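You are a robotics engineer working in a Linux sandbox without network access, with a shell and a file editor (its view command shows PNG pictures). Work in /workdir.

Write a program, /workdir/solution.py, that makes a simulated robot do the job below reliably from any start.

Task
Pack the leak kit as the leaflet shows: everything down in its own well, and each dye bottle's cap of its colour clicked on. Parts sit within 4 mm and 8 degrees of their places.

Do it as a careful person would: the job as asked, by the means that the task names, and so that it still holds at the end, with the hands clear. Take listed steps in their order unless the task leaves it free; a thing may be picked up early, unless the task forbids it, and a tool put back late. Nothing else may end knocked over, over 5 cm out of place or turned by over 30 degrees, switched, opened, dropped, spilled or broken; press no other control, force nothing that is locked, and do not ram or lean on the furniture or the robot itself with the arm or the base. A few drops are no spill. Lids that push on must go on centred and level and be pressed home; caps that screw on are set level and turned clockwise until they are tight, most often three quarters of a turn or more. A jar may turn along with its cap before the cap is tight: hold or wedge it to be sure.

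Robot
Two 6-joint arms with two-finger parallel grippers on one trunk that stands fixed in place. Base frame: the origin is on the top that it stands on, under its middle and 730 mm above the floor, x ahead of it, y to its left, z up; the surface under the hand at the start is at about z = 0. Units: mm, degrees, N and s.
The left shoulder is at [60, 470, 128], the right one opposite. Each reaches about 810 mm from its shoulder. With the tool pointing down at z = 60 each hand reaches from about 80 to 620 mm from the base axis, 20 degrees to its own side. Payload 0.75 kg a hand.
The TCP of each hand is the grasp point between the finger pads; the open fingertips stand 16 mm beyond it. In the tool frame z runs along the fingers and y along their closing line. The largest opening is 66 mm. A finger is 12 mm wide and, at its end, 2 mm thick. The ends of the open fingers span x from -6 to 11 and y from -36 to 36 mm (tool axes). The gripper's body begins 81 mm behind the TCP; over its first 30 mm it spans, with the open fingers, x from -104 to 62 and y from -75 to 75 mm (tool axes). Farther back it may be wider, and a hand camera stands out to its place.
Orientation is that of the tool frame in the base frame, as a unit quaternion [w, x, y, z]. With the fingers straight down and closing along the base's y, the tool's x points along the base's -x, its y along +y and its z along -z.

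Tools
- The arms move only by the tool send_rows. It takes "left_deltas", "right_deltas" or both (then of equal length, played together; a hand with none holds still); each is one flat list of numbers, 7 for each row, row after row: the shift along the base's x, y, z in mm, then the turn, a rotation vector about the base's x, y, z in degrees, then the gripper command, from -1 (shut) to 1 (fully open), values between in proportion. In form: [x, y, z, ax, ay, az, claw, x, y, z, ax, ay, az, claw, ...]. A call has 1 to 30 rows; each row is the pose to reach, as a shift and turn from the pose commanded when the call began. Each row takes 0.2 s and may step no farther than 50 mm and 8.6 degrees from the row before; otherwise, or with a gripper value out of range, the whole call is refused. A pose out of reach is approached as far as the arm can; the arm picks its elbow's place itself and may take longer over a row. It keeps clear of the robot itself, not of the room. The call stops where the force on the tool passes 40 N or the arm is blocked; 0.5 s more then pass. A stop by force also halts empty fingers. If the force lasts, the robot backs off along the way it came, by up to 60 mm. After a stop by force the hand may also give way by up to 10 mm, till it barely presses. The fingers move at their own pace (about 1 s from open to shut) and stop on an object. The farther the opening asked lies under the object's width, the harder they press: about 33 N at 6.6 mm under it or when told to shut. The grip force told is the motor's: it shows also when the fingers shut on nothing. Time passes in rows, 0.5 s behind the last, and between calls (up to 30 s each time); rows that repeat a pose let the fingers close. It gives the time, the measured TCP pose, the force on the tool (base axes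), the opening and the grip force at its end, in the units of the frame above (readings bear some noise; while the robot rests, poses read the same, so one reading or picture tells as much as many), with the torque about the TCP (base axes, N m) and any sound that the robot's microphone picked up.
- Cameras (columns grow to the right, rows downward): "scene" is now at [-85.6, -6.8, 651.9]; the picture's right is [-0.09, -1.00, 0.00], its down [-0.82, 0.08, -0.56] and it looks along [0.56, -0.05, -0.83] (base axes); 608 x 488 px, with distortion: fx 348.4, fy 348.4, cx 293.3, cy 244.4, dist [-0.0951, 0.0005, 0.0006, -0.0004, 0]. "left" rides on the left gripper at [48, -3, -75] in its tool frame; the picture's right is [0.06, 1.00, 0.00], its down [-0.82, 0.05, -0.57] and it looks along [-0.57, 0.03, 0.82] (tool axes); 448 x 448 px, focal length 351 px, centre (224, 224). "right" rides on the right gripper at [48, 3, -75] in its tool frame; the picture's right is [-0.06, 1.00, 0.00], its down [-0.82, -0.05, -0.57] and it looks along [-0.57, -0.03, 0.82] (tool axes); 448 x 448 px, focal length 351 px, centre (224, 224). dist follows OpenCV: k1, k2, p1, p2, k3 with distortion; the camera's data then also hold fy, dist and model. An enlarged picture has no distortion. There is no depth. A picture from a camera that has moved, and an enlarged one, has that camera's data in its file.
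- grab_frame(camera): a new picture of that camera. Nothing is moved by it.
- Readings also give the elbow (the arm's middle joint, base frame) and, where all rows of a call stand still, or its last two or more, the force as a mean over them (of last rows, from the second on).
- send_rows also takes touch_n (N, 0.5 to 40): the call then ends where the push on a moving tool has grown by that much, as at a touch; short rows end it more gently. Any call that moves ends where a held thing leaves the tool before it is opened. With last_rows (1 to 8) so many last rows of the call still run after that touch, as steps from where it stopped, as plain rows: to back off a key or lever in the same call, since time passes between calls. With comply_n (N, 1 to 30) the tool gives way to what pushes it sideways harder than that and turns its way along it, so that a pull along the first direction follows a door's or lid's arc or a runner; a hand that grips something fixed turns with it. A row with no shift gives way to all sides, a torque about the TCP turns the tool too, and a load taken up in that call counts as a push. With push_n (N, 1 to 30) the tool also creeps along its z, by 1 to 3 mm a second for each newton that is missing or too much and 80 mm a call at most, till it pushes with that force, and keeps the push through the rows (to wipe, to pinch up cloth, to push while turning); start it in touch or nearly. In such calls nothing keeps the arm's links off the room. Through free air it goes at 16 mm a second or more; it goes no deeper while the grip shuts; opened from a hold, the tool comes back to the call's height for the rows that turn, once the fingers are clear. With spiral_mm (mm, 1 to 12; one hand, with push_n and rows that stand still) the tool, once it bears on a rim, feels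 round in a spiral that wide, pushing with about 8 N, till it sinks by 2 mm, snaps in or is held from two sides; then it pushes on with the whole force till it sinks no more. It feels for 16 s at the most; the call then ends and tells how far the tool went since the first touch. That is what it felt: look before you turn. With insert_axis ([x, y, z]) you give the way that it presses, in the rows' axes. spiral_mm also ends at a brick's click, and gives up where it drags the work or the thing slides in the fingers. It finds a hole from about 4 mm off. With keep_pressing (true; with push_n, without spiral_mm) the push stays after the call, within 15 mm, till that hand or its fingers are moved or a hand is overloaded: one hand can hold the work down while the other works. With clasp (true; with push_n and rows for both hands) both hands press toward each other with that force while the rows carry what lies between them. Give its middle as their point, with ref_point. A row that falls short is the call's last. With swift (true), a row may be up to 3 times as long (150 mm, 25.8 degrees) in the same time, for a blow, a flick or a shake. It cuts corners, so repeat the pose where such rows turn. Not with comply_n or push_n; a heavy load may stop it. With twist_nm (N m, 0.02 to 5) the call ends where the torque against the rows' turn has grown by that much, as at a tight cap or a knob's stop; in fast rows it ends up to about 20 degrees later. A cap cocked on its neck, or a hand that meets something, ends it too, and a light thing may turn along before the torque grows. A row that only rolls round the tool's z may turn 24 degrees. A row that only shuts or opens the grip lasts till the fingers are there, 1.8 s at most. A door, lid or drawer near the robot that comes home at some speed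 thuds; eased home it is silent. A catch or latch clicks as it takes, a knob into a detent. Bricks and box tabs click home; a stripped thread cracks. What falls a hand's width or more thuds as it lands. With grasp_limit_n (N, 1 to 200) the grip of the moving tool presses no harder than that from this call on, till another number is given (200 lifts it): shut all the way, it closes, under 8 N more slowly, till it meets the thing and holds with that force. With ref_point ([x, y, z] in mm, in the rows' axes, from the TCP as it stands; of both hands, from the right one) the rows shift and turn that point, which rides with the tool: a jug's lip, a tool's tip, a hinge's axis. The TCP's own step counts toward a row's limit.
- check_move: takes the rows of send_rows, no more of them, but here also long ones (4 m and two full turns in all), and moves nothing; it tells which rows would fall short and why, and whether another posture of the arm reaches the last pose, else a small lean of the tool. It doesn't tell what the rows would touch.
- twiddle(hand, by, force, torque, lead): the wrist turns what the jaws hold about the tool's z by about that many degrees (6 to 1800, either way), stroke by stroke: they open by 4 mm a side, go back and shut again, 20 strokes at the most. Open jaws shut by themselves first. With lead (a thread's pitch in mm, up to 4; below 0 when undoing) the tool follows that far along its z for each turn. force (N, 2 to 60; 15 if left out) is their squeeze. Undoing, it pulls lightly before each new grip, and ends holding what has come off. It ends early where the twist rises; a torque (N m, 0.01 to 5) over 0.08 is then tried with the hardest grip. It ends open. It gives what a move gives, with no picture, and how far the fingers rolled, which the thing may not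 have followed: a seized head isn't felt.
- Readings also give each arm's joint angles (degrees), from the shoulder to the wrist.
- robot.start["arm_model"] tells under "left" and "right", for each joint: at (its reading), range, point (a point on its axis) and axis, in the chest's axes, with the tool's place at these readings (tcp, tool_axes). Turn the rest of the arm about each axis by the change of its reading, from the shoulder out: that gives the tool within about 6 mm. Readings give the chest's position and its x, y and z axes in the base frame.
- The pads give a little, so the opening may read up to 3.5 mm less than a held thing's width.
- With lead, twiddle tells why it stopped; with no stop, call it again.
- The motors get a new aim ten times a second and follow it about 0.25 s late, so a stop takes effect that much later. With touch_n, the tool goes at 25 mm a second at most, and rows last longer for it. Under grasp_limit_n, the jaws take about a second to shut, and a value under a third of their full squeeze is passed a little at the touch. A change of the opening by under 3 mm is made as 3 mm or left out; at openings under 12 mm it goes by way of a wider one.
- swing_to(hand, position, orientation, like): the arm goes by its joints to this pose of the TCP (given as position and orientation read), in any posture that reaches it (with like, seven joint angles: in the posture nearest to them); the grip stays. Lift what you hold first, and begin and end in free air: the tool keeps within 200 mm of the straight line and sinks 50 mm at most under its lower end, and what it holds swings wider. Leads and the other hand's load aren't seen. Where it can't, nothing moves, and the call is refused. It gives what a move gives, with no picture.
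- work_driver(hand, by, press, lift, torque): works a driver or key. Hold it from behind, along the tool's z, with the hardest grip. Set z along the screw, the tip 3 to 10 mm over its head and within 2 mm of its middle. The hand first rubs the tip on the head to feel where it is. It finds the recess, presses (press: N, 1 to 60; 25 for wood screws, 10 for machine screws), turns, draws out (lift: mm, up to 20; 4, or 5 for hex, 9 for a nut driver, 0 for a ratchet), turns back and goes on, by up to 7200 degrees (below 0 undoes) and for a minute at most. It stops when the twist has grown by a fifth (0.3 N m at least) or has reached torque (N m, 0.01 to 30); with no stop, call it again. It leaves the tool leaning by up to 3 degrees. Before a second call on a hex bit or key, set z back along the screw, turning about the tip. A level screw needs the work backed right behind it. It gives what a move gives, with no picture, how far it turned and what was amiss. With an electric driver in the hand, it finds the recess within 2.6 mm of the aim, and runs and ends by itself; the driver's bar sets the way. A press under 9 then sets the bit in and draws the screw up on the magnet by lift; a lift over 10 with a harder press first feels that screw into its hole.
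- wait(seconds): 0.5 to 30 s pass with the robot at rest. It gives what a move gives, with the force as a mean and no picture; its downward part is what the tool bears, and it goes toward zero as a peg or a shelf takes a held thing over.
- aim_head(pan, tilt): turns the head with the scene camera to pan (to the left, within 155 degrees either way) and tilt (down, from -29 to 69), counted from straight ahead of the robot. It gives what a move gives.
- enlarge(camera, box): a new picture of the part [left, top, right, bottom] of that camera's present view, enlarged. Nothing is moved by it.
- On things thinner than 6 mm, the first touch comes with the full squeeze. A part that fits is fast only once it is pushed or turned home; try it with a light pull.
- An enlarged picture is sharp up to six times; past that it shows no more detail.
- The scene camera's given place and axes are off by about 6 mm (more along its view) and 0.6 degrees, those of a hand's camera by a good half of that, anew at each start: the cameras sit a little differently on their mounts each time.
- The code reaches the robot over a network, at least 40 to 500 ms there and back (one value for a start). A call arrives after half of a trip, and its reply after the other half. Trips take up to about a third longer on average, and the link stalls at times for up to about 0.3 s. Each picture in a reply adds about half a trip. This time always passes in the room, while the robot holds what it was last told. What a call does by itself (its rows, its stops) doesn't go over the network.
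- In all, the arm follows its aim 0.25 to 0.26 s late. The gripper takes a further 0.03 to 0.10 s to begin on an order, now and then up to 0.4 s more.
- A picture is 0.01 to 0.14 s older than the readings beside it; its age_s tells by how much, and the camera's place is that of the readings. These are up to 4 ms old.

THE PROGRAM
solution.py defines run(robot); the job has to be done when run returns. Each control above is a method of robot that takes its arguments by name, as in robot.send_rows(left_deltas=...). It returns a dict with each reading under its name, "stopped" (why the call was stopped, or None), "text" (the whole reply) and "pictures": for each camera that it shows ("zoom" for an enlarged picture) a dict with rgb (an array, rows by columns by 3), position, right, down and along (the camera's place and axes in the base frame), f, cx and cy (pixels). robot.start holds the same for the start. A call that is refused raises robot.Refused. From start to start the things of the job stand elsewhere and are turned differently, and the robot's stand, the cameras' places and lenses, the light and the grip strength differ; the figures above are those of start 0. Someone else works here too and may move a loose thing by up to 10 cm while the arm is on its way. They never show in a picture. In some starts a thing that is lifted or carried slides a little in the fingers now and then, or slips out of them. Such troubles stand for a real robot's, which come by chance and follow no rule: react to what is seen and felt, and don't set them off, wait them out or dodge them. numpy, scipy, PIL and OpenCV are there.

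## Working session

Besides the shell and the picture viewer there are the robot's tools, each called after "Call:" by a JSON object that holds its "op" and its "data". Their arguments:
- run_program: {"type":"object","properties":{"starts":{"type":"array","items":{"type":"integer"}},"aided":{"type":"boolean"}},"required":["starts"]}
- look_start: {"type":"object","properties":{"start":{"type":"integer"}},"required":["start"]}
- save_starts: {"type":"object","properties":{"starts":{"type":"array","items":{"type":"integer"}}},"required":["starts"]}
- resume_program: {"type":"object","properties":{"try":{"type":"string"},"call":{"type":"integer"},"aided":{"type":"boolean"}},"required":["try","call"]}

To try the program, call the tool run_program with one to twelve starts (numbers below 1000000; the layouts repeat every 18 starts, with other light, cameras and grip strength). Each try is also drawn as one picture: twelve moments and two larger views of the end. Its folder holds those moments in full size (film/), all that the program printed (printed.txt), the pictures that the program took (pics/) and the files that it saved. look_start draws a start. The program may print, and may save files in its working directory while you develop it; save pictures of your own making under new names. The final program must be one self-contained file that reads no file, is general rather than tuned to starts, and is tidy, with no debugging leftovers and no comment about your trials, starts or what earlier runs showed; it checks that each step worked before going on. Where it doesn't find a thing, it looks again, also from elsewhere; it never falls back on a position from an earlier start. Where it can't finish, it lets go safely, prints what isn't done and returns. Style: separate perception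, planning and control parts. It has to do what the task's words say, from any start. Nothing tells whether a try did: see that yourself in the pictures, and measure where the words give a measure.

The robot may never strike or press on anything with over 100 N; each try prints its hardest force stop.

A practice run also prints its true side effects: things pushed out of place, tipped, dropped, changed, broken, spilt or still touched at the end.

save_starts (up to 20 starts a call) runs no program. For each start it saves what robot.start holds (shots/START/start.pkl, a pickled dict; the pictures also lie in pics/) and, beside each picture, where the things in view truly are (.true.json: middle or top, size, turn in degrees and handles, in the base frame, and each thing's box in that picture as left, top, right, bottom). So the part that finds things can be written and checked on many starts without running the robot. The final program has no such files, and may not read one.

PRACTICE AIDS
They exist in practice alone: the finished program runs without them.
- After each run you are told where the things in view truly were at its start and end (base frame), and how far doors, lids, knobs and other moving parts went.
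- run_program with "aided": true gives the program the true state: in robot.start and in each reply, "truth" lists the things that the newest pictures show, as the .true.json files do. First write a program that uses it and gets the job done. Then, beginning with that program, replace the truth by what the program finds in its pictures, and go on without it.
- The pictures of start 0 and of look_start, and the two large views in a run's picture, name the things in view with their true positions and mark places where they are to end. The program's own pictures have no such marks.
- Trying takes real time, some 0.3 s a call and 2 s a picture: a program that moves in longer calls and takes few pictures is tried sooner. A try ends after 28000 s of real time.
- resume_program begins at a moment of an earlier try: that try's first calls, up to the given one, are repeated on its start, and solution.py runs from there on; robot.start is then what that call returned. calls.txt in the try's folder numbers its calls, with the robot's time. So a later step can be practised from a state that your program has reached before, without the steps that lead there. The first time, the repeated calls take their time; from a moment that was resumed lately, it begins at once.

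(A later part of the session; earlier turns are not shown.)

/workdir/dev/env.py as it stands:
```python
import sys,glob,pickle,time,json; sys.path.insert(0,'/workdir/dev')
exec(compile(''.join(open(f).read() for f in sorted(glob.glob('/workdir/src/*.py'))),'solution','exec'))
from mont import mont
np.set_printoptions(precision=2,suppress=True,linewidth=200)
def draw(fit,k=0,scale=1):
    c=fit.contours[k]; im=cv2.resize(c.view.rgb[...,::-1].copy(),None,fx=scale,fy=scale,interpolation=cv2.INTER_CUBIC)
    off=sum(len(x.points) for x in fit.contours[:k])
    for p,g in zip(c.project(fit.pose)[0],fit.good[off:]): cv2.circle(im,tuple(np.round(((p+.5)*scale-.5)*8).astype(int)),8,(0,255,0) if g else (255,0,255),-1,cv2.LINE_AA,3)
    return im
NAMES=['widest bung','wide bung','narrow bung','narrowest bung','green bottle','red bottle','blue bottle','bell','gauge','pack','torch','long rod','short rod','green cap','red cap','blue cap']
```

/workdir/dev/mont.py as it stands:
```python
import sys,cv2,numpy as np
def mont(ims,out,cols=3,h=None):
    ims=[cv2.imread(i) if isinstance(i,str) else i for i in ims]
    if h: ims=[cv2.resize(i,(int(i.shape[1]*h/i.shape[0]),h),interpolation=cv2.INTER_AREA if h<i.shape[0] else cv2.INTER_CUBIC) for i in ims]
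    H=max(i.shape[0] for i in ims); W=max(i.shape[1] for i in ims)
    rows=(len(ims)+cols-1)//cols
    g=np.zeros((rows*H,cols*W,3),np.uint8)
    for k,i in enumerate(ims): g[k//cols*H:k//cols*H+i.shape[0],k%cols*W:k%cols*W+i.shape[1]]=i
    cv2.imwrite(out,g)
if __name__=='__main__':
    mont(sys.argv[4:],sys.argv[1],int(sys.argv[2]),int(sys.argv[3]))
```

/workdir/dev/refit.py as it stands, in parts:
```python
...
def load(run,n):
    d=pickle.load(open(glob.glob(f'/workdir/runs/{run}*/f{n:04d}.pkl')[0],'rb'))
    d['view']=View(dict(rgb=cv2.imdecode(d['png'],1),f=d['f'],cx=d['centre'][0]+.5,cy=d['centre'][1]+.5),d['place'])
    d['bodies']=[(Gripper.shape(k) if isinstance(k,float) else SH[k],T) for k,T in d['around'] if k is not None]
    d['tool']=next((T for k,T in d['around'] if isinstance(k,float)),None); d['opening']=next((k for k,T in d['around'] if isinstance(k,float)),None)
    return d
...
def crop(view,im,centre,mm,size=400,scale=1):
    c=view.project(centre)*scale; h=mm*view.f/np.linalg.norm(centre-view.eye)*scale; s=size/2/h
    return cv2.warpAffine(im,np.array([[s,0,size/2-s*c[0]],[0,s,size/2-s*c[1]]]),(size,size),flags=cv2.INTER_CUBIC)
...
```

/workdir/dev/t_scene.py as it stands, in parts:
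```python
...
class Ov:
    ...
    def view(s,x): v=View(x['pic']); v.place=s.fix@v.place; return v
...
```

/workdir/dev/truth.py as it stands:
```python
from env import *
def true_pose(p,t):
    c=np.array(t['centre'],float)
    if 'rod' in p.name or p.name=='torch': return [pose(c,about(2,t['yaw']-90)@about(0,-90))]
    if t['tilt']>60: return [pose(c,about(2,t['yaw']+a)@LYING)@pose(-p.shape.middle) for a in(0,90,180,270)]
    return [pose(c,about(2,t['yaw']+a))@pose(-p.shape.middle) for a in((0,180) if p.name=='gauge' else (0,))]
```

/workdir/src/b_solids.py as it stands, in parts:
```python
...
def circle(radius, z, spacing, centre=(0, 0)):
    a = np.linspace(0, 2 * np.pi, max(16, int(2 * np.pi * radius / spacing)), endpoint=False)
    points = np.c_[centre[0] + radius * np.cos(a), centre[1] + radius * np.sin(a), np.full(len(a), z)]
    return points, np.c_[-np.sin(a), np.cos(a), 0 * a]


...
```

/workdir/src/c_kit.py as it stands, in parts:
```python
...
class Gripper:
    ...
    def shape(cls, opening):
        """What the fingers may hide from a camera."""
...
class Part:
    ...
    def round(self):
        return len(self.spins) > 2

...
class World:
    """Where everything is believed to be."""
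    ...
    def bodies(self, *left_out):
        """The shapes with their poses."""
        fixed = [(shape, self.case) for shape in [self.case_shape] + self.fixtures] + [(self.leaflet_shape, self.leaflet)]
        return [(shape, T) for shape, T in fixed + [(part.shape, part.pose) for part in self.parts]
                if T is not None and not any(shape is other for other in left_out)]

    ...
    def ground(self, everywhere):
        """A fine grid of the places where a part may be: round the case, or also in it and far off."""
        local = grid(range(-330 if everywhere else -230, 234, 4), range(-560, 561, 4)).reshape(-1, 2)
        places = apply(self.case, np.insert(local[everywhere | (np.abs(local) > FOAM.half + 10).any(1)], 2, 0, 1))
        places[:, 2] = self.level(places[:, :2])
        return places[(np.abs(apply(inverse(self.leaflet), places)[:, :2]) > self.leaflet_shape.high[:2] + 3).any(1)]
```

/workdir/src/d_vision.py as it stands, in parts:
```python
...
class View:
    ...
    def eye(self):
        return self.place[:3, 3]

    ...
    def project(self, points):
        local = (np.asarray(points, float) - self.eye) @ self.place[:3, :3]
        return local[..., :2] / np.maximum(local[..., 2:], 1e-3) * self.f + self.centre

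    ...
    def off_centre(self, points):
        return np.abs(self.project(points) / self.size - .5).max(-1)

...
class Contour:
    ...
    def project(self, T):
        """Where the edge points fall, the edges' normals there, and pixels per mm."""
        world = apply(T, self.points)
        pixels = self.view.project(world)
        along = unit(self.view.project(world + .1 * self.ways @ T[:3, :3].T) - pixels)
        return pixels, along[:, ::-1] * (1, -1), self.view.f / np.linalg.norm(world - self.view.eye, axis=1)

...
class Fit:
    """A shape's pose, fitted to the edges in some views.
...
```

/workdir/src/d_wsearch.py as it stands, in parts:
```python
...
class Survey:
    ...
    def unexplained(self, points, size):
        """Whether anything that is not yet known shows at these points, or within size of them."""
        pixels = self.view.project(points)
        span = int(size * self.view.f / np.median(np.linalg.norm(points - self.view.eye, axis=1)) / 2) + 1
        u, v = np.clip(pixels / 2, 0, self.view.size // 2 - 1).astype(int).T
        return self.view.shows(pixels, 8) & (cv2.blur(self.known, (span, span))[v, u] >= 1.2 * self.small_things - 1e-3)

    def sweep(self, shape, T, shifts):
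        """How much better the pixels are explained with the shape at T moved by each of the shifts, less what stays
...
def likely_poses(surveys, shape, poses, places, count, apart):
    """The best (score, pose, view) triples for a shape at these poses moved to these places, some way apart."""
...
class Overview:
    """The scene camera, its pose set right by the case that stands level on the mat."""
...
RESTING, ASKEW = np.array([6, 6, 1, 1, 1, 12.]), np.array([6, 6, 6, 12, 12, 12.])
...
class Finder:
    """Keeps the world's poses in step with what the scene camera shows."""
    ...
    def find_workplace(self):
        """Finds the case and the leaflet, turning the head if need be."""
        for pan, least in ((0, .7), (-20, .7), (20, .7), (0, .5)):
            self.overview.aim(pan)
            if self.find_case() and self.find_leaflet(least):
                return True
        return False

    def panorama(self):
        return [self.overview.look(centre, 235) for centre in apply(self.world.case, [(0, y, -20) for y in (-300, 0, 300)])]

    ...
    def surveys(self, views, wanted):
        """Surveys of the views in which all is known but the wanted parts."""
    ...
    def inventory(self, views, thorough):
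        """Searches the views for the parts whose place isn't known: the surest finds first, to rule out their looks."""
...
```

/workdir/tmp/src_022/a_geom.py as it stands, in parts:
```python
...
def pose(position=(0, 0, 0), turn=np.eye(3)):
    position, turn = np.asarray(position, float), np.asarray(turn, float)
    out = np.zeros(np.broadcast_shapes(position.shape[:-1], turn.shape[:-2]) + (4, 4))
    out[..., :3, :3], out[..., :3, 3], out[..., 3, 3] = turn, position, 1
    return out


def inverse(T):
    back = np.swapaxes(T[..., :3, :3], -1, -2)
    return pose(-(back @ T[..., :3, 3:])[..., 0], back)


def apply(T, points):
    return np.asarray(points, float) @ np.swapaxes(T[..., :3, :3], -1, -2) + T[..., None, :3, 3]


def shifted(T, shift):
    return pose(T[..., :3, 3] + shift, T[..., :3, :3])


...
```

```bash
cd /workdir; cat > dev/t_survey.py <<'E'
from env import *
import json
def pic(f):
    d=json.load(open(f[:-4]+'.json')); d['rgb']=cv2.imread(f)[...,::-1].copy(); return d
class Replay:
    def __init__(s,run): s.z=sorted(glob.glob(f'/workdir/runs/{run}/pics/0*_zoom.png')); s.w=sorted(glob.glob(f'/workdir/runs/{run}/pics/0*_scene.png'))[1]
    def aim_head(s,**k): pass
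    def grab_frame(s,**k): return dict(pictures=dict(scene=pic(s.w)))
    def enlarge(s,**k): return dict(pictures=dict(zoom=pic(s.z.pop(0))))
def setup(run):
    W=World(); F=Finder(W,Overview(Replay(run),lambda:[])); F.find_workplace(); return W,F,F.panorama()
def check(run,W):
    st=int(run.split('start')[1])%18; T=json.load(open(glob.glob(f'/workdir/shots/{st}/pics/*scene.true.json')[0])); T=T if isinstance(T,list) else T['things']
    rod=[t for t in T if 'long' in t['name']]; out=[]
    back=pose([rod[0]['centre'][0]-172,rod[0]['centre'][1]-15,42])@inverse(W.case) if rod else np.eye(4)
    for p in W.parts:
        if p.pose is None: out.append(p.name+' NONE'); continue
        c=apply(back@p.pose,[p.shape.middle])[0]; e=min([np.linalg.norm(c-t['centre']) for t in T if t['name'].split()[-1]==p.name.split()[-1]],default=0)
        if e>6: out.append('%s %.0f'%(p.name,e))
    return ' | '.join(out)
if __name__=='__main__':
    for run in sys.argv[1:]:
        t=time.time(); W,F,views=setup(run); F.inventory(views,False); print(run,check(run,W),'%.0fs'%(time.time()-t),flush=True)
E
cat > dev/v.py <<'E'
from t_survey import *
ims=[]
for run,at in (('024_start19',(223,-10)),('024_start24',(212,369))):
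    W,F,views=setup(run); F.inventory(views,False); p=[p for p in W.parts if p.name=='green bottle'][0]; p.pose=None
    S=F.surveys(views,[]); pl=W.ground(False); c=apply(W.case,[(*at,0)])[0]; near=pl[np.linalg.norm(pl[:,:2]-c[:2],axis=1)<25]
    k=np.argmin([v.off_centre(c) for v in views]); s=S[k]; T=p.rests[0]
    sc=s.sweep(p.shape,T,near); b=near[sc.argmax()]; print(run,k,len(near),b,sc.max(),s.unexplained(b[None]+36*Z,p.shape.reach))
    for sc_,T_,v in likely_poses(S,p.shape,T[None],pl,4,15): print('  ',round(float(sc_),2),T_[:3,3].round(),Fit([v],p.shape,T_,W.bodies(p.shape),RESTING,8).quality)
    f=Fit([s.view],p.shape,shifted(T,b),W.bodies(p.shape),RESTING,8); print(f.quality,f.count,f.pose[:3,3])
    from refit import crop
    im=cv2.resize(s.view.rgb[...,::-1].copy(),None,fx=4,fy=4)
    for q,g in zip(f.contours[0].project(f.pose)[0],f.good): cv2.circle(im,tuple((q*4+2).astype(int).tolist()),2,(0,255,0) if g else (255,0,255),-1)
    ims+=[crop(s.view,im,b+36*Z,60,330,4),crop(s.view,cv2.cvtColor(cv2.resize((s.known*40).astype(np.uint8),None,fx=2,fy=2,interpolation=0),8),b+36*Z,60,330)]
cv2.imwrite('/workdir/tmp/m.png',np.hstack(ims))
E
timeout 300 python3 dev/v.py
```

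```text
024_start19 1 86 [658.3  -78.13  12.  ] 0.5933352502147897 [ True]
   -0.77 [658. -78.  12.] 0.9715189873417721
   -1.13 [602. -75.  12.] 0.27960526315789475
   -1.56 [618. -74.  12.] 0.2906574394463668
   -1.62 [558. -39.  12.] 0.09042553191489362
0.9715189873417721 307 [660.65 -76.78  11.91]
024_start24 2 114 [637.42 393.79  12.  ] -0.19633186982274986 [ True]
   -0.88 [637. 394.  12.] 0.9339622641509434
   -1.08 [589. 366.  12.] 0.2532467532467532
   -1.5 [393. 332.  12.] 0.10344827586206896
   -1.66 [542. -29.  12.] 0.11224489795918367
0.9339622641509434 297 [636.59 391.85  11.79]
```

```bash
cd /workdir; cat > dev/v.py <<'E'
from refit import *
d=load('024_start32',144); print([t for t in d['truth'] if 'rod' in t['name']])
E
timeout 100 python3 dev/v.py; for r in runs/02[2-4]_start*; do awk -v r=${r#runs/} '/ SET /{p=$4" "$5} /TAKE/{l=$0; sub(/.*(left|right) /,"",l); sub(/ tilt.*/,"",l)} /SETBACK.*left the tool/{printf "%s %s from %s -> ",r,p,l; w=1} w&&/FOUND/{s=$0; sub(/.*FOUND/,"",s); sub(/missing/," m",s); print substr(s,1,70); w=0}' $r/log.txt; done | sed 's/  */ /g'; cat dev/t_plan.py
```

```text
[{'name': 'long listening rod', 'centre': [544.0, -46.0, 19.0], 'size': [132.0, 14.0, 14.0], 'yaw': 90.0, 'tilt': 52, 'foot_top_z': [9.0, 29.0]}, {'name': 'short listening rod', 'centre': [605.0, 100.0, 26.0], 'size': [88.0, 14.0, 14.0], 'yaw': 90.0, 'tilt': 5, 'foot_top_z': [18.0, 34.0]}]
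022_start13 green cap from [429.3 -8. 51.8] -> 022_start4 narrow bung from [419.2 -64.4 51.6] -> 022_start4 narrow bung from [421.9 -63.6 51.7] -> [('pack', [487.0, 52.0, 46.0])] m [] 0.37
023_start13 gauge final from [ 535.6 -385.6 38.1] -> 023_start14 wide bung from [ 281. -373.6 24.8] -> [('wide bung', [202.0, -515.0, 21.0])] m [] 1.73
023_start4 pack final from [627. 308.5 29.7] -> [('pack', [632.0, 305.0, 30.0])] m [] 1.11
023_start7 torch final from [601.9 -56.9 31.5] -> [('torch', [601.0, -46.0, 31.0])] m [] 0.35
024_start21 gauge [ from [ 389.7 -243.4 26.1] -> [('gauge', [395.0, -236.0, 25.0])] m [] 1.78
024_start26 pack final from [574.7 370.1 29.8] -> [('pack', [617.0, 343.0, 26.0])] m [] 2.35
024_start32 pack final from [485.9 268. 29.8] -> [('pack', [496.0, 254.0, 30.0])] m [] 1.40
024_start32 long rod from [618. -69.2 26.2] -> [('long rod', [616.0, -68.0, 26.0])] m [] 2.01
024_start34 green bottle from [680.6 210.1 47.9] -> [('green bottle', [622.0, 126.0, 48.0])] m [] 0.71
from env import *
from truth import true_pose
class Rob: pass
def leaflet(k):
    LF={2:(193,-6,-4),4:(200,-100,-3),7:(184,85,-1.5),8:(186,-80,1.3),9:(186,-110,-2.2),13:(197,-78,11.7),14:(177,-36,1.3)}
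    return LF.get(k)
def world(k):
    r=Rob(); r.start=pickle.load(open(f'/workdir/shots/{k}/start.pkl','rb'))
    T=[t for t in json.load(open(f'/workdir/shots/{k}/pics/000_scene.true.json'))['things'] if 'leaf' not in t['name']]
    if len(T)<16: T=[t for t in pickle.load(open(f'/workdir/runs/010_start{k}/log.pkl','rb'))[1]['truth'] if 'leaf' not in t['name']]
    if len(T)<16: print(k,[t['name'] for t in T])
    W=World(); tr=dict(zip(NAMES,T)); rod=tr['long rod']['centre']; W.case=pose([rod[0]-172,rod[1]-15,42])
    pic=r.start['pictures']['scene']; K=np.array([[pic['f'],0,pic['cx']-.5],[0,pic['f'],pic['cy']-.5],[0,0,1]])
    pic=dict(pic,rgb=cv2.undistort(pic['rgb'],K,np.array(pic['dist'],float)))
    class Ov:
        fix=np.eye(4)
        def look(s,c,r): v=View(pic); v.place=s.fix@v.place; return v
    F=Finder(W,Ov()); F.find_leaflet(.3)
    for p in W.parts:
        t=tr.get(p.name,dict(centre=[W.case[0,3]+130,W.case[1,3],22],tilt=90,yaw=0)); P=true_pose(p,t)
        p.pose=P[0] if t['tilt']<60 or len(P)==1 else P[(k+len(p.name))%4]
        if len(P)!=1 or t['tilt']<60: p.pose=shifted(p.pose,max(0,W.level(p.pose[:2,3])-apply(p.pose,p.skin)[:,2].min())*Z)
    arms={h:Arm(r,h) for h in('left','right')}
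    return W,arms
if __name__=='__main__':
  for k in [int(a) for a in sys.argv[1:]] or range(18):
    W,arms=world(k); P=Planner(W,{h:Space(W,a.kin) for h,a in arms.items()}); t0=time.time(); out=[]; L=P
    for p in W.parts:
        s=p.name.replace('bottle','b').replace(' bung','').replace(' cap','c').replace(' rod','')+':'; worst=0
        for n in range(3):
            p.steady.add(p.present_rest()); f=P.first_move(p); rough=f is None
            if rough: f=L.makeshift_move(p); s+="~"
            if f is None: s+='NOPICK'; worst=99; break
            h,T,g=f; G=Grasps((inverse(p.pose)@T@inverse(g.skews))[None],g.widths[None],np.zeros(1))
            c=P.rate(h,p,T[None],g.openings,10,60,least=-9)[0]; s+='%s%d/%.0f'%(h[0],angle_between(T[:3,2],-Z),c)
            m=L.carry(p,G,{h:np.zeros(1)})
            if not np.isfinite(m.cost): m=L.carry(p,G,{h:np.zeros(1)},True); s+='?'
            if not np.isfinite(m.cost): s+='NOPLACE'; worst=99; break
            worst=max(worst,c,m.cost); s+='-%d'%angle_between(m.tool[:3,2],-Z)
            if m.final: s+='/%.0f'%m.cost; break
            p.pose=m.target; s+='%s>'%('F' if apply(m.target,p.skin)[:,2].min()>30 else 'M')+('u>' if 'cap' in p.name and m.target[2,2]>.9 else '')
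        p.pose=W.seat(p)
        if worst>13 or '~' in s or n>1: out.append(s)
    print(k,' '.join(out),'%.0fs'%(time.time()-t0),flush=True)
```

```bash
cd /workdir && wc -l src/*.py && ls dev runs | head -80
```

```text
    95 src/a_geom.py
   271 src/b_solids.py
   330 src/c_kit.py
   225 src/d_vision.py
   347 src/d_wsearch.py
   121 src/e_kin.py
   261 src/f_plan.py
   218 src/g_arm.py
   358 src/h_hand.py
   151 src/i_job.py
  2377 total
dev:
armfit.py
ba.py
base.py
caseba.py
caseba2.py
casefit.py
clear0.py
e1.py
ed.py
env.py
fake.py
fr.py
fr2.py
hooks.py
lagfit.py
lg.sh
mont.py
p1.py
p2.py
p3.py
p4.py
plot.py
refit.py
scenedata.py
shapefit.py
shapes.py
show.py
t_cal.py
t_plan.py
t_scene.py
t_survey.py
t_tones.py
truth.py
v.py
x1.py
x2.py

runs:
002_start1
003_start0
004_start0
005_start0
006_start0
007_start0
007_start18
007_start36
008_start0
008_start18
008_start36
009_start0
009_start18
010_start1
010_start2
010_start3
010_start4
010_start5
010_start6
010_start7
010_start8
010_start9
011_start13
011_start14
011_start4
012_start7
013_start10
013_start7
014_start2
014_start20
015_start10
015_start7
016_start10
016_start7
017_start7
018_start7
019_start7
020_start10
020_start7
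021_start0
021_start10
```

```bash
cd /workdir && cat src/d_wsearch.py
```

```text
# ======================================================================================
# Perception: searching pictures for the case, the leaflet and the parts
# ======================================================================================

PLAIN = [PAINT[name] for name in ('mat', 'foam', 'table')]


class Survey:
    """A view at half its size, with how well the known bodies explain each of its pixels."""

    def __init__(self, view, bodies, small_things=True):
        self.view, self.small_things, (width, height) = view, small_things, view.size // 2
        self.pixels = 2 * grid(range(width), range(height)) + .5
        self.rays = view.rays(self.pixels).reshape(-1, 3)
        self.depth, self.paint, _ = (a.reshape(height, width) for a in cast(bodies + view.screens(), view.eye, self.rays))
        small = cv2.resize(view.rgb[:2 * height, :2 * width], (int(width), int(height)), interpolation=cv2.INTER_AREA)
        self.tones, plain = tones(small), np.isin(self.paint, PLAIN)
        self.misfits, self.known = {}, np.where(self.paint == PAINT['unknown'], 3, 6).astype(np.float32)
        if small_things:
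            span = np.clip(30 * view.f / np.median(np.minimum(self.depth, 1000)), 8, 100)
            usual = tones(cv2.medianBlur(small, 2 * int(span) + 1))
            self.known = np.minimum(self.known, (((self.tones - usual) / np.float32([.05, .07, .11])) ** 2).sum(-1))
        plain = plain if (self.paint == PAINT['mat']).mean() < .03 else self.paint == PAINT['mat']
        if plain.any():
            self.tones -= np.median(self.tones[plain] - PAINT_TONES[self.paint[plain]], 0)
        self.explain(self.paint)
        self.known[self.paint == PAINT['finger']] = 0

    def misfit(self, paint):
        """How unlike a paint each pixel is; shade and glare make a colour paler, but keep its hue."""
        if paint not in self.misfits:
            tone = PAINT_TONES[paint]
            strength, hue = np.linalg.norm(tone[:2]), unit(tone[:2])
            axes = np.array([np.r_[hue, 0] / (.12 + .25 * strength), np.r_[-hue[1], hue[0], 0] / (.06 + .08 * strength), Z / .27])
            axes *= 2 if paint in PLAIN else 1
            self.misfits[paint] = np.minimum((((self.tones - tone) @ axes.T.astype(np.float32)) ** 2).sum(-1), 9)
        return self.misfits[paint]

    def explain(self, paints):
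        for paint in np.unique(paints[paints >= 0]):
            near = cv2.dilate((paints == paint).astype(np.uint8), np.ones((3, 3), np.uint8)) > 0
            self.known[near] = np.minimum(self.known, self.misfit(paint))[near]

    def add(self, shape, T):
        """Takes one more body as known, with all that lies within its outline."""
        depth, paint, _ = (a.reshape(self.depth.shape) for a in cast([(shape, T)], self.view.eye, self.rays))
        inside = depth < self.depth
        self.explain(np.where(inside, paint, -1))
        self.known[inside], self.depth[inside] = 0, depth[inside]

    def unexplained(self, points, size):
        """Whether anything that is not yet known shows at these points, or within size of them."""
        pixels = self.view.project(points)
        span = int(size * self.view.f / np.median(np.linalg.norm(points - self.view.eye, axis=1)) / 2) + 1
        u, v = np.clip(pixels / 2, 0, self.view.size // 2 - 1).astype(int).T
        return self.view.shows(pixels, 8) & (cv2.blur(self.known, (span, span))[v, u] >= 1.2 * self.small_things - 1e-3)

    def sweep(self, shape, T, shifts):
        """How much better the pixels are explained with the shape at T moved by each of the shifts, less what stays
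        unexplained round its outline."""
        view, middles = self.view, apply(T, [shape.middle])[0] + shifts
        far = ((middles - view.eye) @ view.place[:3, 2:3]).astype(np.float32)
        size = np.sort(shape.high - shape.low)
        steps = np.arange(-1.3 * shape.reach, 1.3 * shape.reach, np.sqrt(size[1] * size[2]) / 11) * 1.2 * view.f / far.mean()
        offsets = grid(steps, steps).reshape(-1, 2).astype(np.float32)
        depth, paints, which = cast([(shape, shifted(T, shifts.mean(0)))], view.eye,
                                    view.rays(view.project(middles.mean(0)) + offsets))
        inside = which == 0
        ring = cv2.dilate(inside.astype(np.uint8).reshape(len(steps), -1), np.ones((3, 3), np.uint8)).ravel() > inside
        centres = view.project(middles).astype(np.float32)

        def cells(mask):
            return tuple(np.clip((centres[:, k:k + 1] + far.mean() / far * offsets[mask, k]) / 2 + .25, 0,
                                 self.known.shape[1 - k] - 1).astype(np.int32) for k in (1, 0))

        kinds, layer, counts = np.unique(paints[inside], return_inverse=True, return_counts=True)
        v, u = cells(inside)
        gains = np.array([self.known - self.misfit(paint) for paint in kinds])[layer, v, u]
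        weights = counts[layer] ** -.5 / np.sqrt(counts).sum()
        if not self.small_things:
            return gains @ weights
        away = np.linalg.norm(middles - view.eye, axis=1)[:, None] + depth[inside] - np.linalg.norm(middles.mean(0) - view.eye)
        return (gains * (self.depth[v, u] > away - 12)) @ weights - .4 * self.known[cells(ring)].mean(1)


def likely_poses(surveys, shape, poses, places, count, apart):
    """The best (score, pose, view) triples for a shape at these poses moved to these places, some way apart."""
    found, middle = [], places + apply(poses[0], [shape.middle])[0] * Z
    nearest = np.argmin([survey.view.off_centre(middle) for survey in surveys], 0)
    for k, survey in enumerate(surveys):
        here = places[(nearest == k) & survey.unexplained(middle, shape.reach)]
        for T in poses if len(here) else ():
            scores = survey.sweep(shape, T, here)
            for _ in range(4):
                best = scores.argmax()
                found.append((scores[best], shifted(T, here[best]), survey.view))
                scores[np.linalg.norm(here - here[best], axis=1) < apart] = -np.inf
    found.sort(key=lambda triple: -triple[0])
    kept = []
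    for triple in found:
        near = [other for other in kept if np.linalg.norm(apply(other[1] - triple[1], [shape.middle])) < apart]
        if len(kept) < count and len(near) < 3 and all(np.abs(other[1] - triple[1])[:3, :3].max() > .3 for other in near):
            kept.append(triple)
    return kept


class Overview:
    """The scene camera, its pose set right by the case that stands level on the mat."""

    def __init__(self, robot, arms):
        self.robot, self.arms, self.fix, self.whole = robot, arms, np.eye(4), None

    def aim(self, pan):
        self.robot.aim_head(pan=float(pan), tilt=50.)
        self.whole = self.robot.grab_frame(camera='scene')['pictures']['scene']

    def look(self, centre, radius):
        """An enlarged view of what lies within radius of a point."""
        whole = View(self.whole)
        local = (np.asarray(centre) - whole.eye) @ whole.place[:3, :3]
        flat, (k1, k2) = local[:2] / local[2], self.whole['dist'][:2]
        half = np.minimum(radius / local[2] * whole.f * whole.size / whole.size[1], whole.size / 2 - 1)
        middle = flat * (1 + k1 * (flat @ flat) + k2 * (flat @ flat) ** 2) * whole.f + whole.centre
        middle = np.clip(middle, half, whole.size - half)
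        view = View(self.robot.enlarge(camera='scene', box=np.r_[middle - half, middle + half].tolist())['pictures']['zoom'])
        view.place = self.fix @ view.place
        return view.screen(self.arms())


RESTING, ASKEW = np.array([6, 6, 1, 1, 1, 12.]), np.array([6, 6, 6, 12, 12, 12.])


def wing_pose(view, part, T, around):
    """A bung's pose, turned about its axis to where the outline of its wing agrees best with the view."""
    wing, around = Shape(part.shape.solids[-1:]), around + view.screens() + [(Shape(part.shape.solids[:-1]), T)]

    def agreement(turn):
        contour = Contour(view, wing, turn, around)
        if not len(contour.points):
            return 0
        pixels, normals, scale = contour.project(turn)
        strength = contour.strength(pixels, normals, np.array([-.7, 0, .7]) * np.median(scale)).max(1)
        return (np.minimum(strength, 1).sum() + 1.5) / (len(strength) + 10)

    return max(T @ spin(2, np.arange(0, 180, 4)), key=agreement)


def cap_cues(view, T):
    """How well a view bears out that a cap lies this way round: by the groove near its closed end, and by whether
    the end that faces the camera has a dark bore."""
    light, middle, axis = np.log(view.smooth.sum(-1) + 30), apply(T, [12 * Z])[0], T[:3, 2]
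    lean, side = unit(view.eye - middle) @ axis, unit(np.cross(axis, view.eye - middle))

    def arc(radius, degrees):
        return radius * (np.cross(side, axis) * np.cos(np.radians(degrees))[:, None] + side * np.sin(np.radians(degrees))[:, None])

    profile = sample(light, view.project(middle + arc(9.7, pitches(45, 5))[:, None] + np.outer(np.arange(4.5, 9.6, .25), axis))).mean(0)
    groove = (np.minimum(profile[:-8], profile[8:]) - profile[4:-4]).max()
    rows = np.array([arc(radius, way + pitches(25)) for radius in (7.3, 2.5) for way in (90, -90)])
    face = sample(light, view.project(middle + 12 * np.sign(lean) * axis + rows)).mean(1)
    bore = np.clip((face[:2].min() - face[2:].mean() - .35) / .15, -1, 1) * (abs(lean) > .45)
    return np.clip(groove / .02, 0, 3) - bore * np.sign(lean)


def right_way_round(fit, refit):
    """A cap's outline is much the same from both ends: turns its fit end for end if the view speaks for that."""
    other = refit(fit.pose @ turned(np.eye(4), about(0, 180), fit.shape.middle))
    gain = cap_cues(fit.views[0], other.pose) - cap_cues(fit.views[0], fit.pose)
    return other if gain + 3 * (other.quality - fit.quality) > 1 else fit


def best_fit(view, part, guess, around, spread, reach):
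    """Fits a part; a cap is tried both ways round, and a bung's wing at all angles."""
    fit = Fit([view], part.shape, guess, around, spread, reach)
    if part.winged and reach > 3:
        return max(fit, Fit([view], part.shape, wing_pose(view, part, fit.pose, around), around, spread, 2), key=lambda fit: fit.merit)
    return right_way_round(fit, lambda T: Fit([view], part.shape, T, around, spread, 3)) if part.bottle else fit


class Finder:
    """Keeps the world's poses in step with what the scene camera shows."""

    def __init__(self, world, overview):
        self.world, self.overview = world, overview

    def search_case(self, view):
        """The best fit of the case anywhere in front of the robot."""
        world = self.world
        ground = [(world.fixtures[0], pose([460, y, FOAM_TOP])) for y in (-150, 150)]
        places = np.insert(grid(range(330, 620, 10), range(-250, 251, 10)).reshape(-1, 2), 2, FOAM_TOP, 1)
        guesses = likely_poses([Survey(view, ground, False)], world.case_shape, spin(2, np.arange(0, 360, 10)), places, 4, 40)
        return max((Fit([view], world.case_shape, T, ground, [12, 12, 8, .6, .6, 5], 20) for _, T, _ in guesses),
                   key=lambda fit: fit.quality)

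    def find_case(self):
        world, view = self.world, self.overview.look([460, 0, FOAM_TOP], 330)
        fit = self.search_case(view)
        fit = Fit([view], world.case_shape, fit.pose, [(shape, fit.pose) for shape in world.fixtures], [8, 8, 8, .6, .6, 2], 3)
        if fit.quality > .6:
            world.case = pose(np.r_[fit.pose[:2, 3], FOAM_TOP], about(2, heading(fit.pose[:3, 0])))
            self.overview.fix = world.case @ inverse(fit.pose) @ self.overview.fix
        return fit.quality > .6

    def find_leaflet(self, least):
        world, view = self.world, self.overview.look([200, 0, 80], 400)
        around, shape = world.bodies(world.leaflet_shape), world.leaflet_shape
        places = np.insert(grid(range(100, 300, 8), range(-240, 241, 8)).reshape(-1, 2), 2, 0, 1)
        guesses = likely_poses([Survey(view, around, False)], shape, spin(2, pitches(35, 5)), places, 8, 20)
        fit = max((Fit([view], shape, T, around, [15, 40, 1, .2, .2, 4], 40) for _, T, _ in guesses), key=lambda fit: fit.quality)
        if fit.quality > least:
            world.leaflet = fit.pose
        return fit.quality > least

    def find_workplace(self):
        """Finds the case and the leaflet, turning the head if need be."""
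        for pan, least in ((0, .7), (-20, .7), (20, .7), (0, .5)):
            self.overview.aim(pan)
            if self.find_case() and self.find_leaflet(least):
                return True
        return False

    def panorama(self):
        return [self.overview.look(centre, 235) for centre in apply(self.world.case, [(0, y, -20) for y in (-300, 0, 300)])]

    def follow_case(self, view):
        """If the case has been shoved, moves it in the world, and with it the mat and all that lies on them."""
        world = self.world
        fit = Fit([view], world.case_shape, world.case, world.bodies(world.case_shape), [6, 6, .1, .05, .05, 2], 10)
        if fit.quality < .5 and fit.expected > 250:
            found = self.search_case(view).pose
            guess = pose(np.r_[found[:2, 3], FOAM_TOP], about(2, heading(found[:3, 0])))
            fit = Fit([view], world.case_shape, guess, [(shape, guess) for shape in world.fixtures], [6, 6, .1, .05, .05, 2], 10)
        shove = difference(fit.pose, world.case)
        if fit.quality > .6 and fit.count > 150 and np.abs(shove * (1, 1, 0, 0, 0, 3)).max() > 1.2:
            moved = pose(world.case[:3, 3] + shove[:3] * (1, 1, 0), about(2, heading(fit.pose[:3, 0])))
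            for part in world.parts:
                if part.pose is not None and world.level(part.centre()[:2]) > 0:
                    part.pose = moved @ inverse(world.case) @ part.pose
            world.case = moved

    def review(self, parts):
        """Forgets those of these parts that are in plain view of the camera, but no longer where they were."""
        views, gone = self.panorama(), []
        self.follow_case(views[1])
        for part in parts:
            view = min(views, key=lambda view: view.off_centre(part.centre()))
            fit = Fit([view], part.shape, part.pose, self.world.bodies(part.shape), [2, 2, 1.5, 2, 2, 4], 3)
            bare = len(Contour(view, part.shape, part.pose, []).points)
            if fit.quality < .33 and fit.expected > .5 * bare:
                gone.append(part)
        for part in gone:
            self.world.lose(part)
        return gone

    def case_view(self, centre):
        """An enlarged view of a piece of the case, set right by the case itself."""
        world, view = self.world, self.overview.look(centre, 100)
        fit = Fit([view], world.case_shape, world.case, world.bodies(world.case_shape), [1.5, 1.5, .3, .03, .03, .4], 4,
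                  apply(inverse(world.case), [centre])[0])
        if fit.quality > .55:
            view.place = world.case @ inverse(fit.pose) @ view.place
        return view

    def triangulate(self, part, view):
        """Fits a part in the case to a view from the hand and one from the head together, which tell its height."""
        fit = Fit([view, self.case_view(part.centre())], part.shape, part.pose, self.world.bodies(part.shape), [2, 2, 3, 3, 3, 4], 5)
        if fit.quality > .4:
            part.pose = fit.pose

    def audit(self):
        """Forgets the places of those packed parts that plainly show out of their seats."""
        world = self.world
        self.follow_case(self.overview.look(world.case[:3, 3], 235))
        views = [self.case_view(centre) for centre in apply(world.case, [(0, y, 10) for y in (-100, 0, 100)])]
        for part in [part for part in world.parts if part.packed]:
            view = min(views, key=lambda view: view.off_centre(part.centre()))
            fit = Fit([view], part.shape, part.pose, world.bodies(part.shape), [1.5, 1.5, 2, 3, 3, 4], 5)
            seen, part.pose = part.pose, fit.pose
            if fit.expected > 30 and not (fit.quality > .4 and world.near_seat(part, 4, 3.5, 8)):
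                world.lose(part)
            else:
                part.pose = seen

    def surveys(self, views, wanted):
        """Surveys of the views in which all is known but the wanted parts."""
        world = self.world
        surveys = [Survey(view, world.bodies(*[part.shape for part in world.parts])) for view in views]
        for part in world.parts:
            for survey in surveys if part.pose is not None and part not in wanted else ():
                survey.add(part.shape, part.pose)
        return surveys

    def search_near(self, part, view):
        """Looks for a part in one view, lying in any way close to where it is thought to be."""
        places = self.world.ground(True)
        places = places[np.linalg.norm(places[:, :2] - part.centre()[:2], axis=1) < 30]
        return self.sweep_for(part, self.surveys([view], [part]), places, True, .62) if len(places) else None

    def inventory(self, views, thorough):
        """Searches the views for the parts whose place isn't known: the surest finds first, to rule out their looks."""
        world, surveys = self.world, self.surveys(views, [])
        found = []
        for least in (.68, .55, .42):
            for part in sorted(world.missing(), key=lambda part: part.drab):
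                fit = self.search(part, surveys, thorough, least)
                if fit:
                    part.pose, found = fit.pose, found + [part]
                    for survey in surveys:
                        survey.add(part.shape, part.pose)
        return found

    def search(self, part, surveys, thorough, least):
        """Looks for a part, first where it is most likely; gives the best fit, if it is of the least quality."""
        world, around = self.world, self.world.bodies(part.shape)
        hunches = [(world.case @ home, [1.5, 5, 1, 1, 1, 1.5], least - .2) for home in part.homes]
        if part.last is not None:
            seats = [world.seat(part)] if part.bottle is None or part.bottle.pose is not None else []
            hunches += [(T, [3, 3, 4, 4, 4, 6], max(least, .6)) for T in seats + [part.last]]
        for T, spread, enough in hunches:
            view = min((survey.view for survey in surveys), key=lambda view: view.off_centre(T[:3, 3]))
            fit = Fit([view], part.shape, T, around, spread, 6)
            if fit.quality > enough and fit.count > 25:
                return fit
        return self.sweep_for(part, surveys, world.ground(thorough), thorough, least)

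    def sweep_for(self, part, surveys, places, thorough, least):
        """The same at these places, for a part that rests as usual or, if thorough, in any way."""
        guesses, around = [], self.world.bodies(part.shape)
        for rest in part.rests if thorough else part.rests[:part.usual]:
            poses = spin(2, part.headings(rest, 20)) @ rest
            guesses += likely_poses(surveys, part.shape, poses, places, 6 if least > .6 else 12, 15)
        best, merit = None, 0
        for score, T, view in sorted(guesses, key=lambda triple: -triple[0])[:8 if least > .6 else 16]:
            for spread in [RESTING, ASKEW][:1 + thorough] if score > 0 and score / 8 + .9 > merit else ():
                fit = Fit([view], part.shape, T, around, spread, 8)
                if fit.quality > least and fit.count > 15 and fit.quality + score / 8 - .1 * (spread is ASKEW) > merit:
                    best, merit = fit, fit.quality + score / 8 - .1 * (spread is ASKEW)
        return best

    def inspect(self, part):
        """Sharpens a part's pose in an enlarged view."""
        view = self.overview.look(part.centre(), 95)
        fit = best_fit(view, part, part.pose, self.world.bodies(part.shape), [3, 3, 1, 3, 3, 8], 4)
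        if fit.quality > .45:
            part.pose = fit.pose
```

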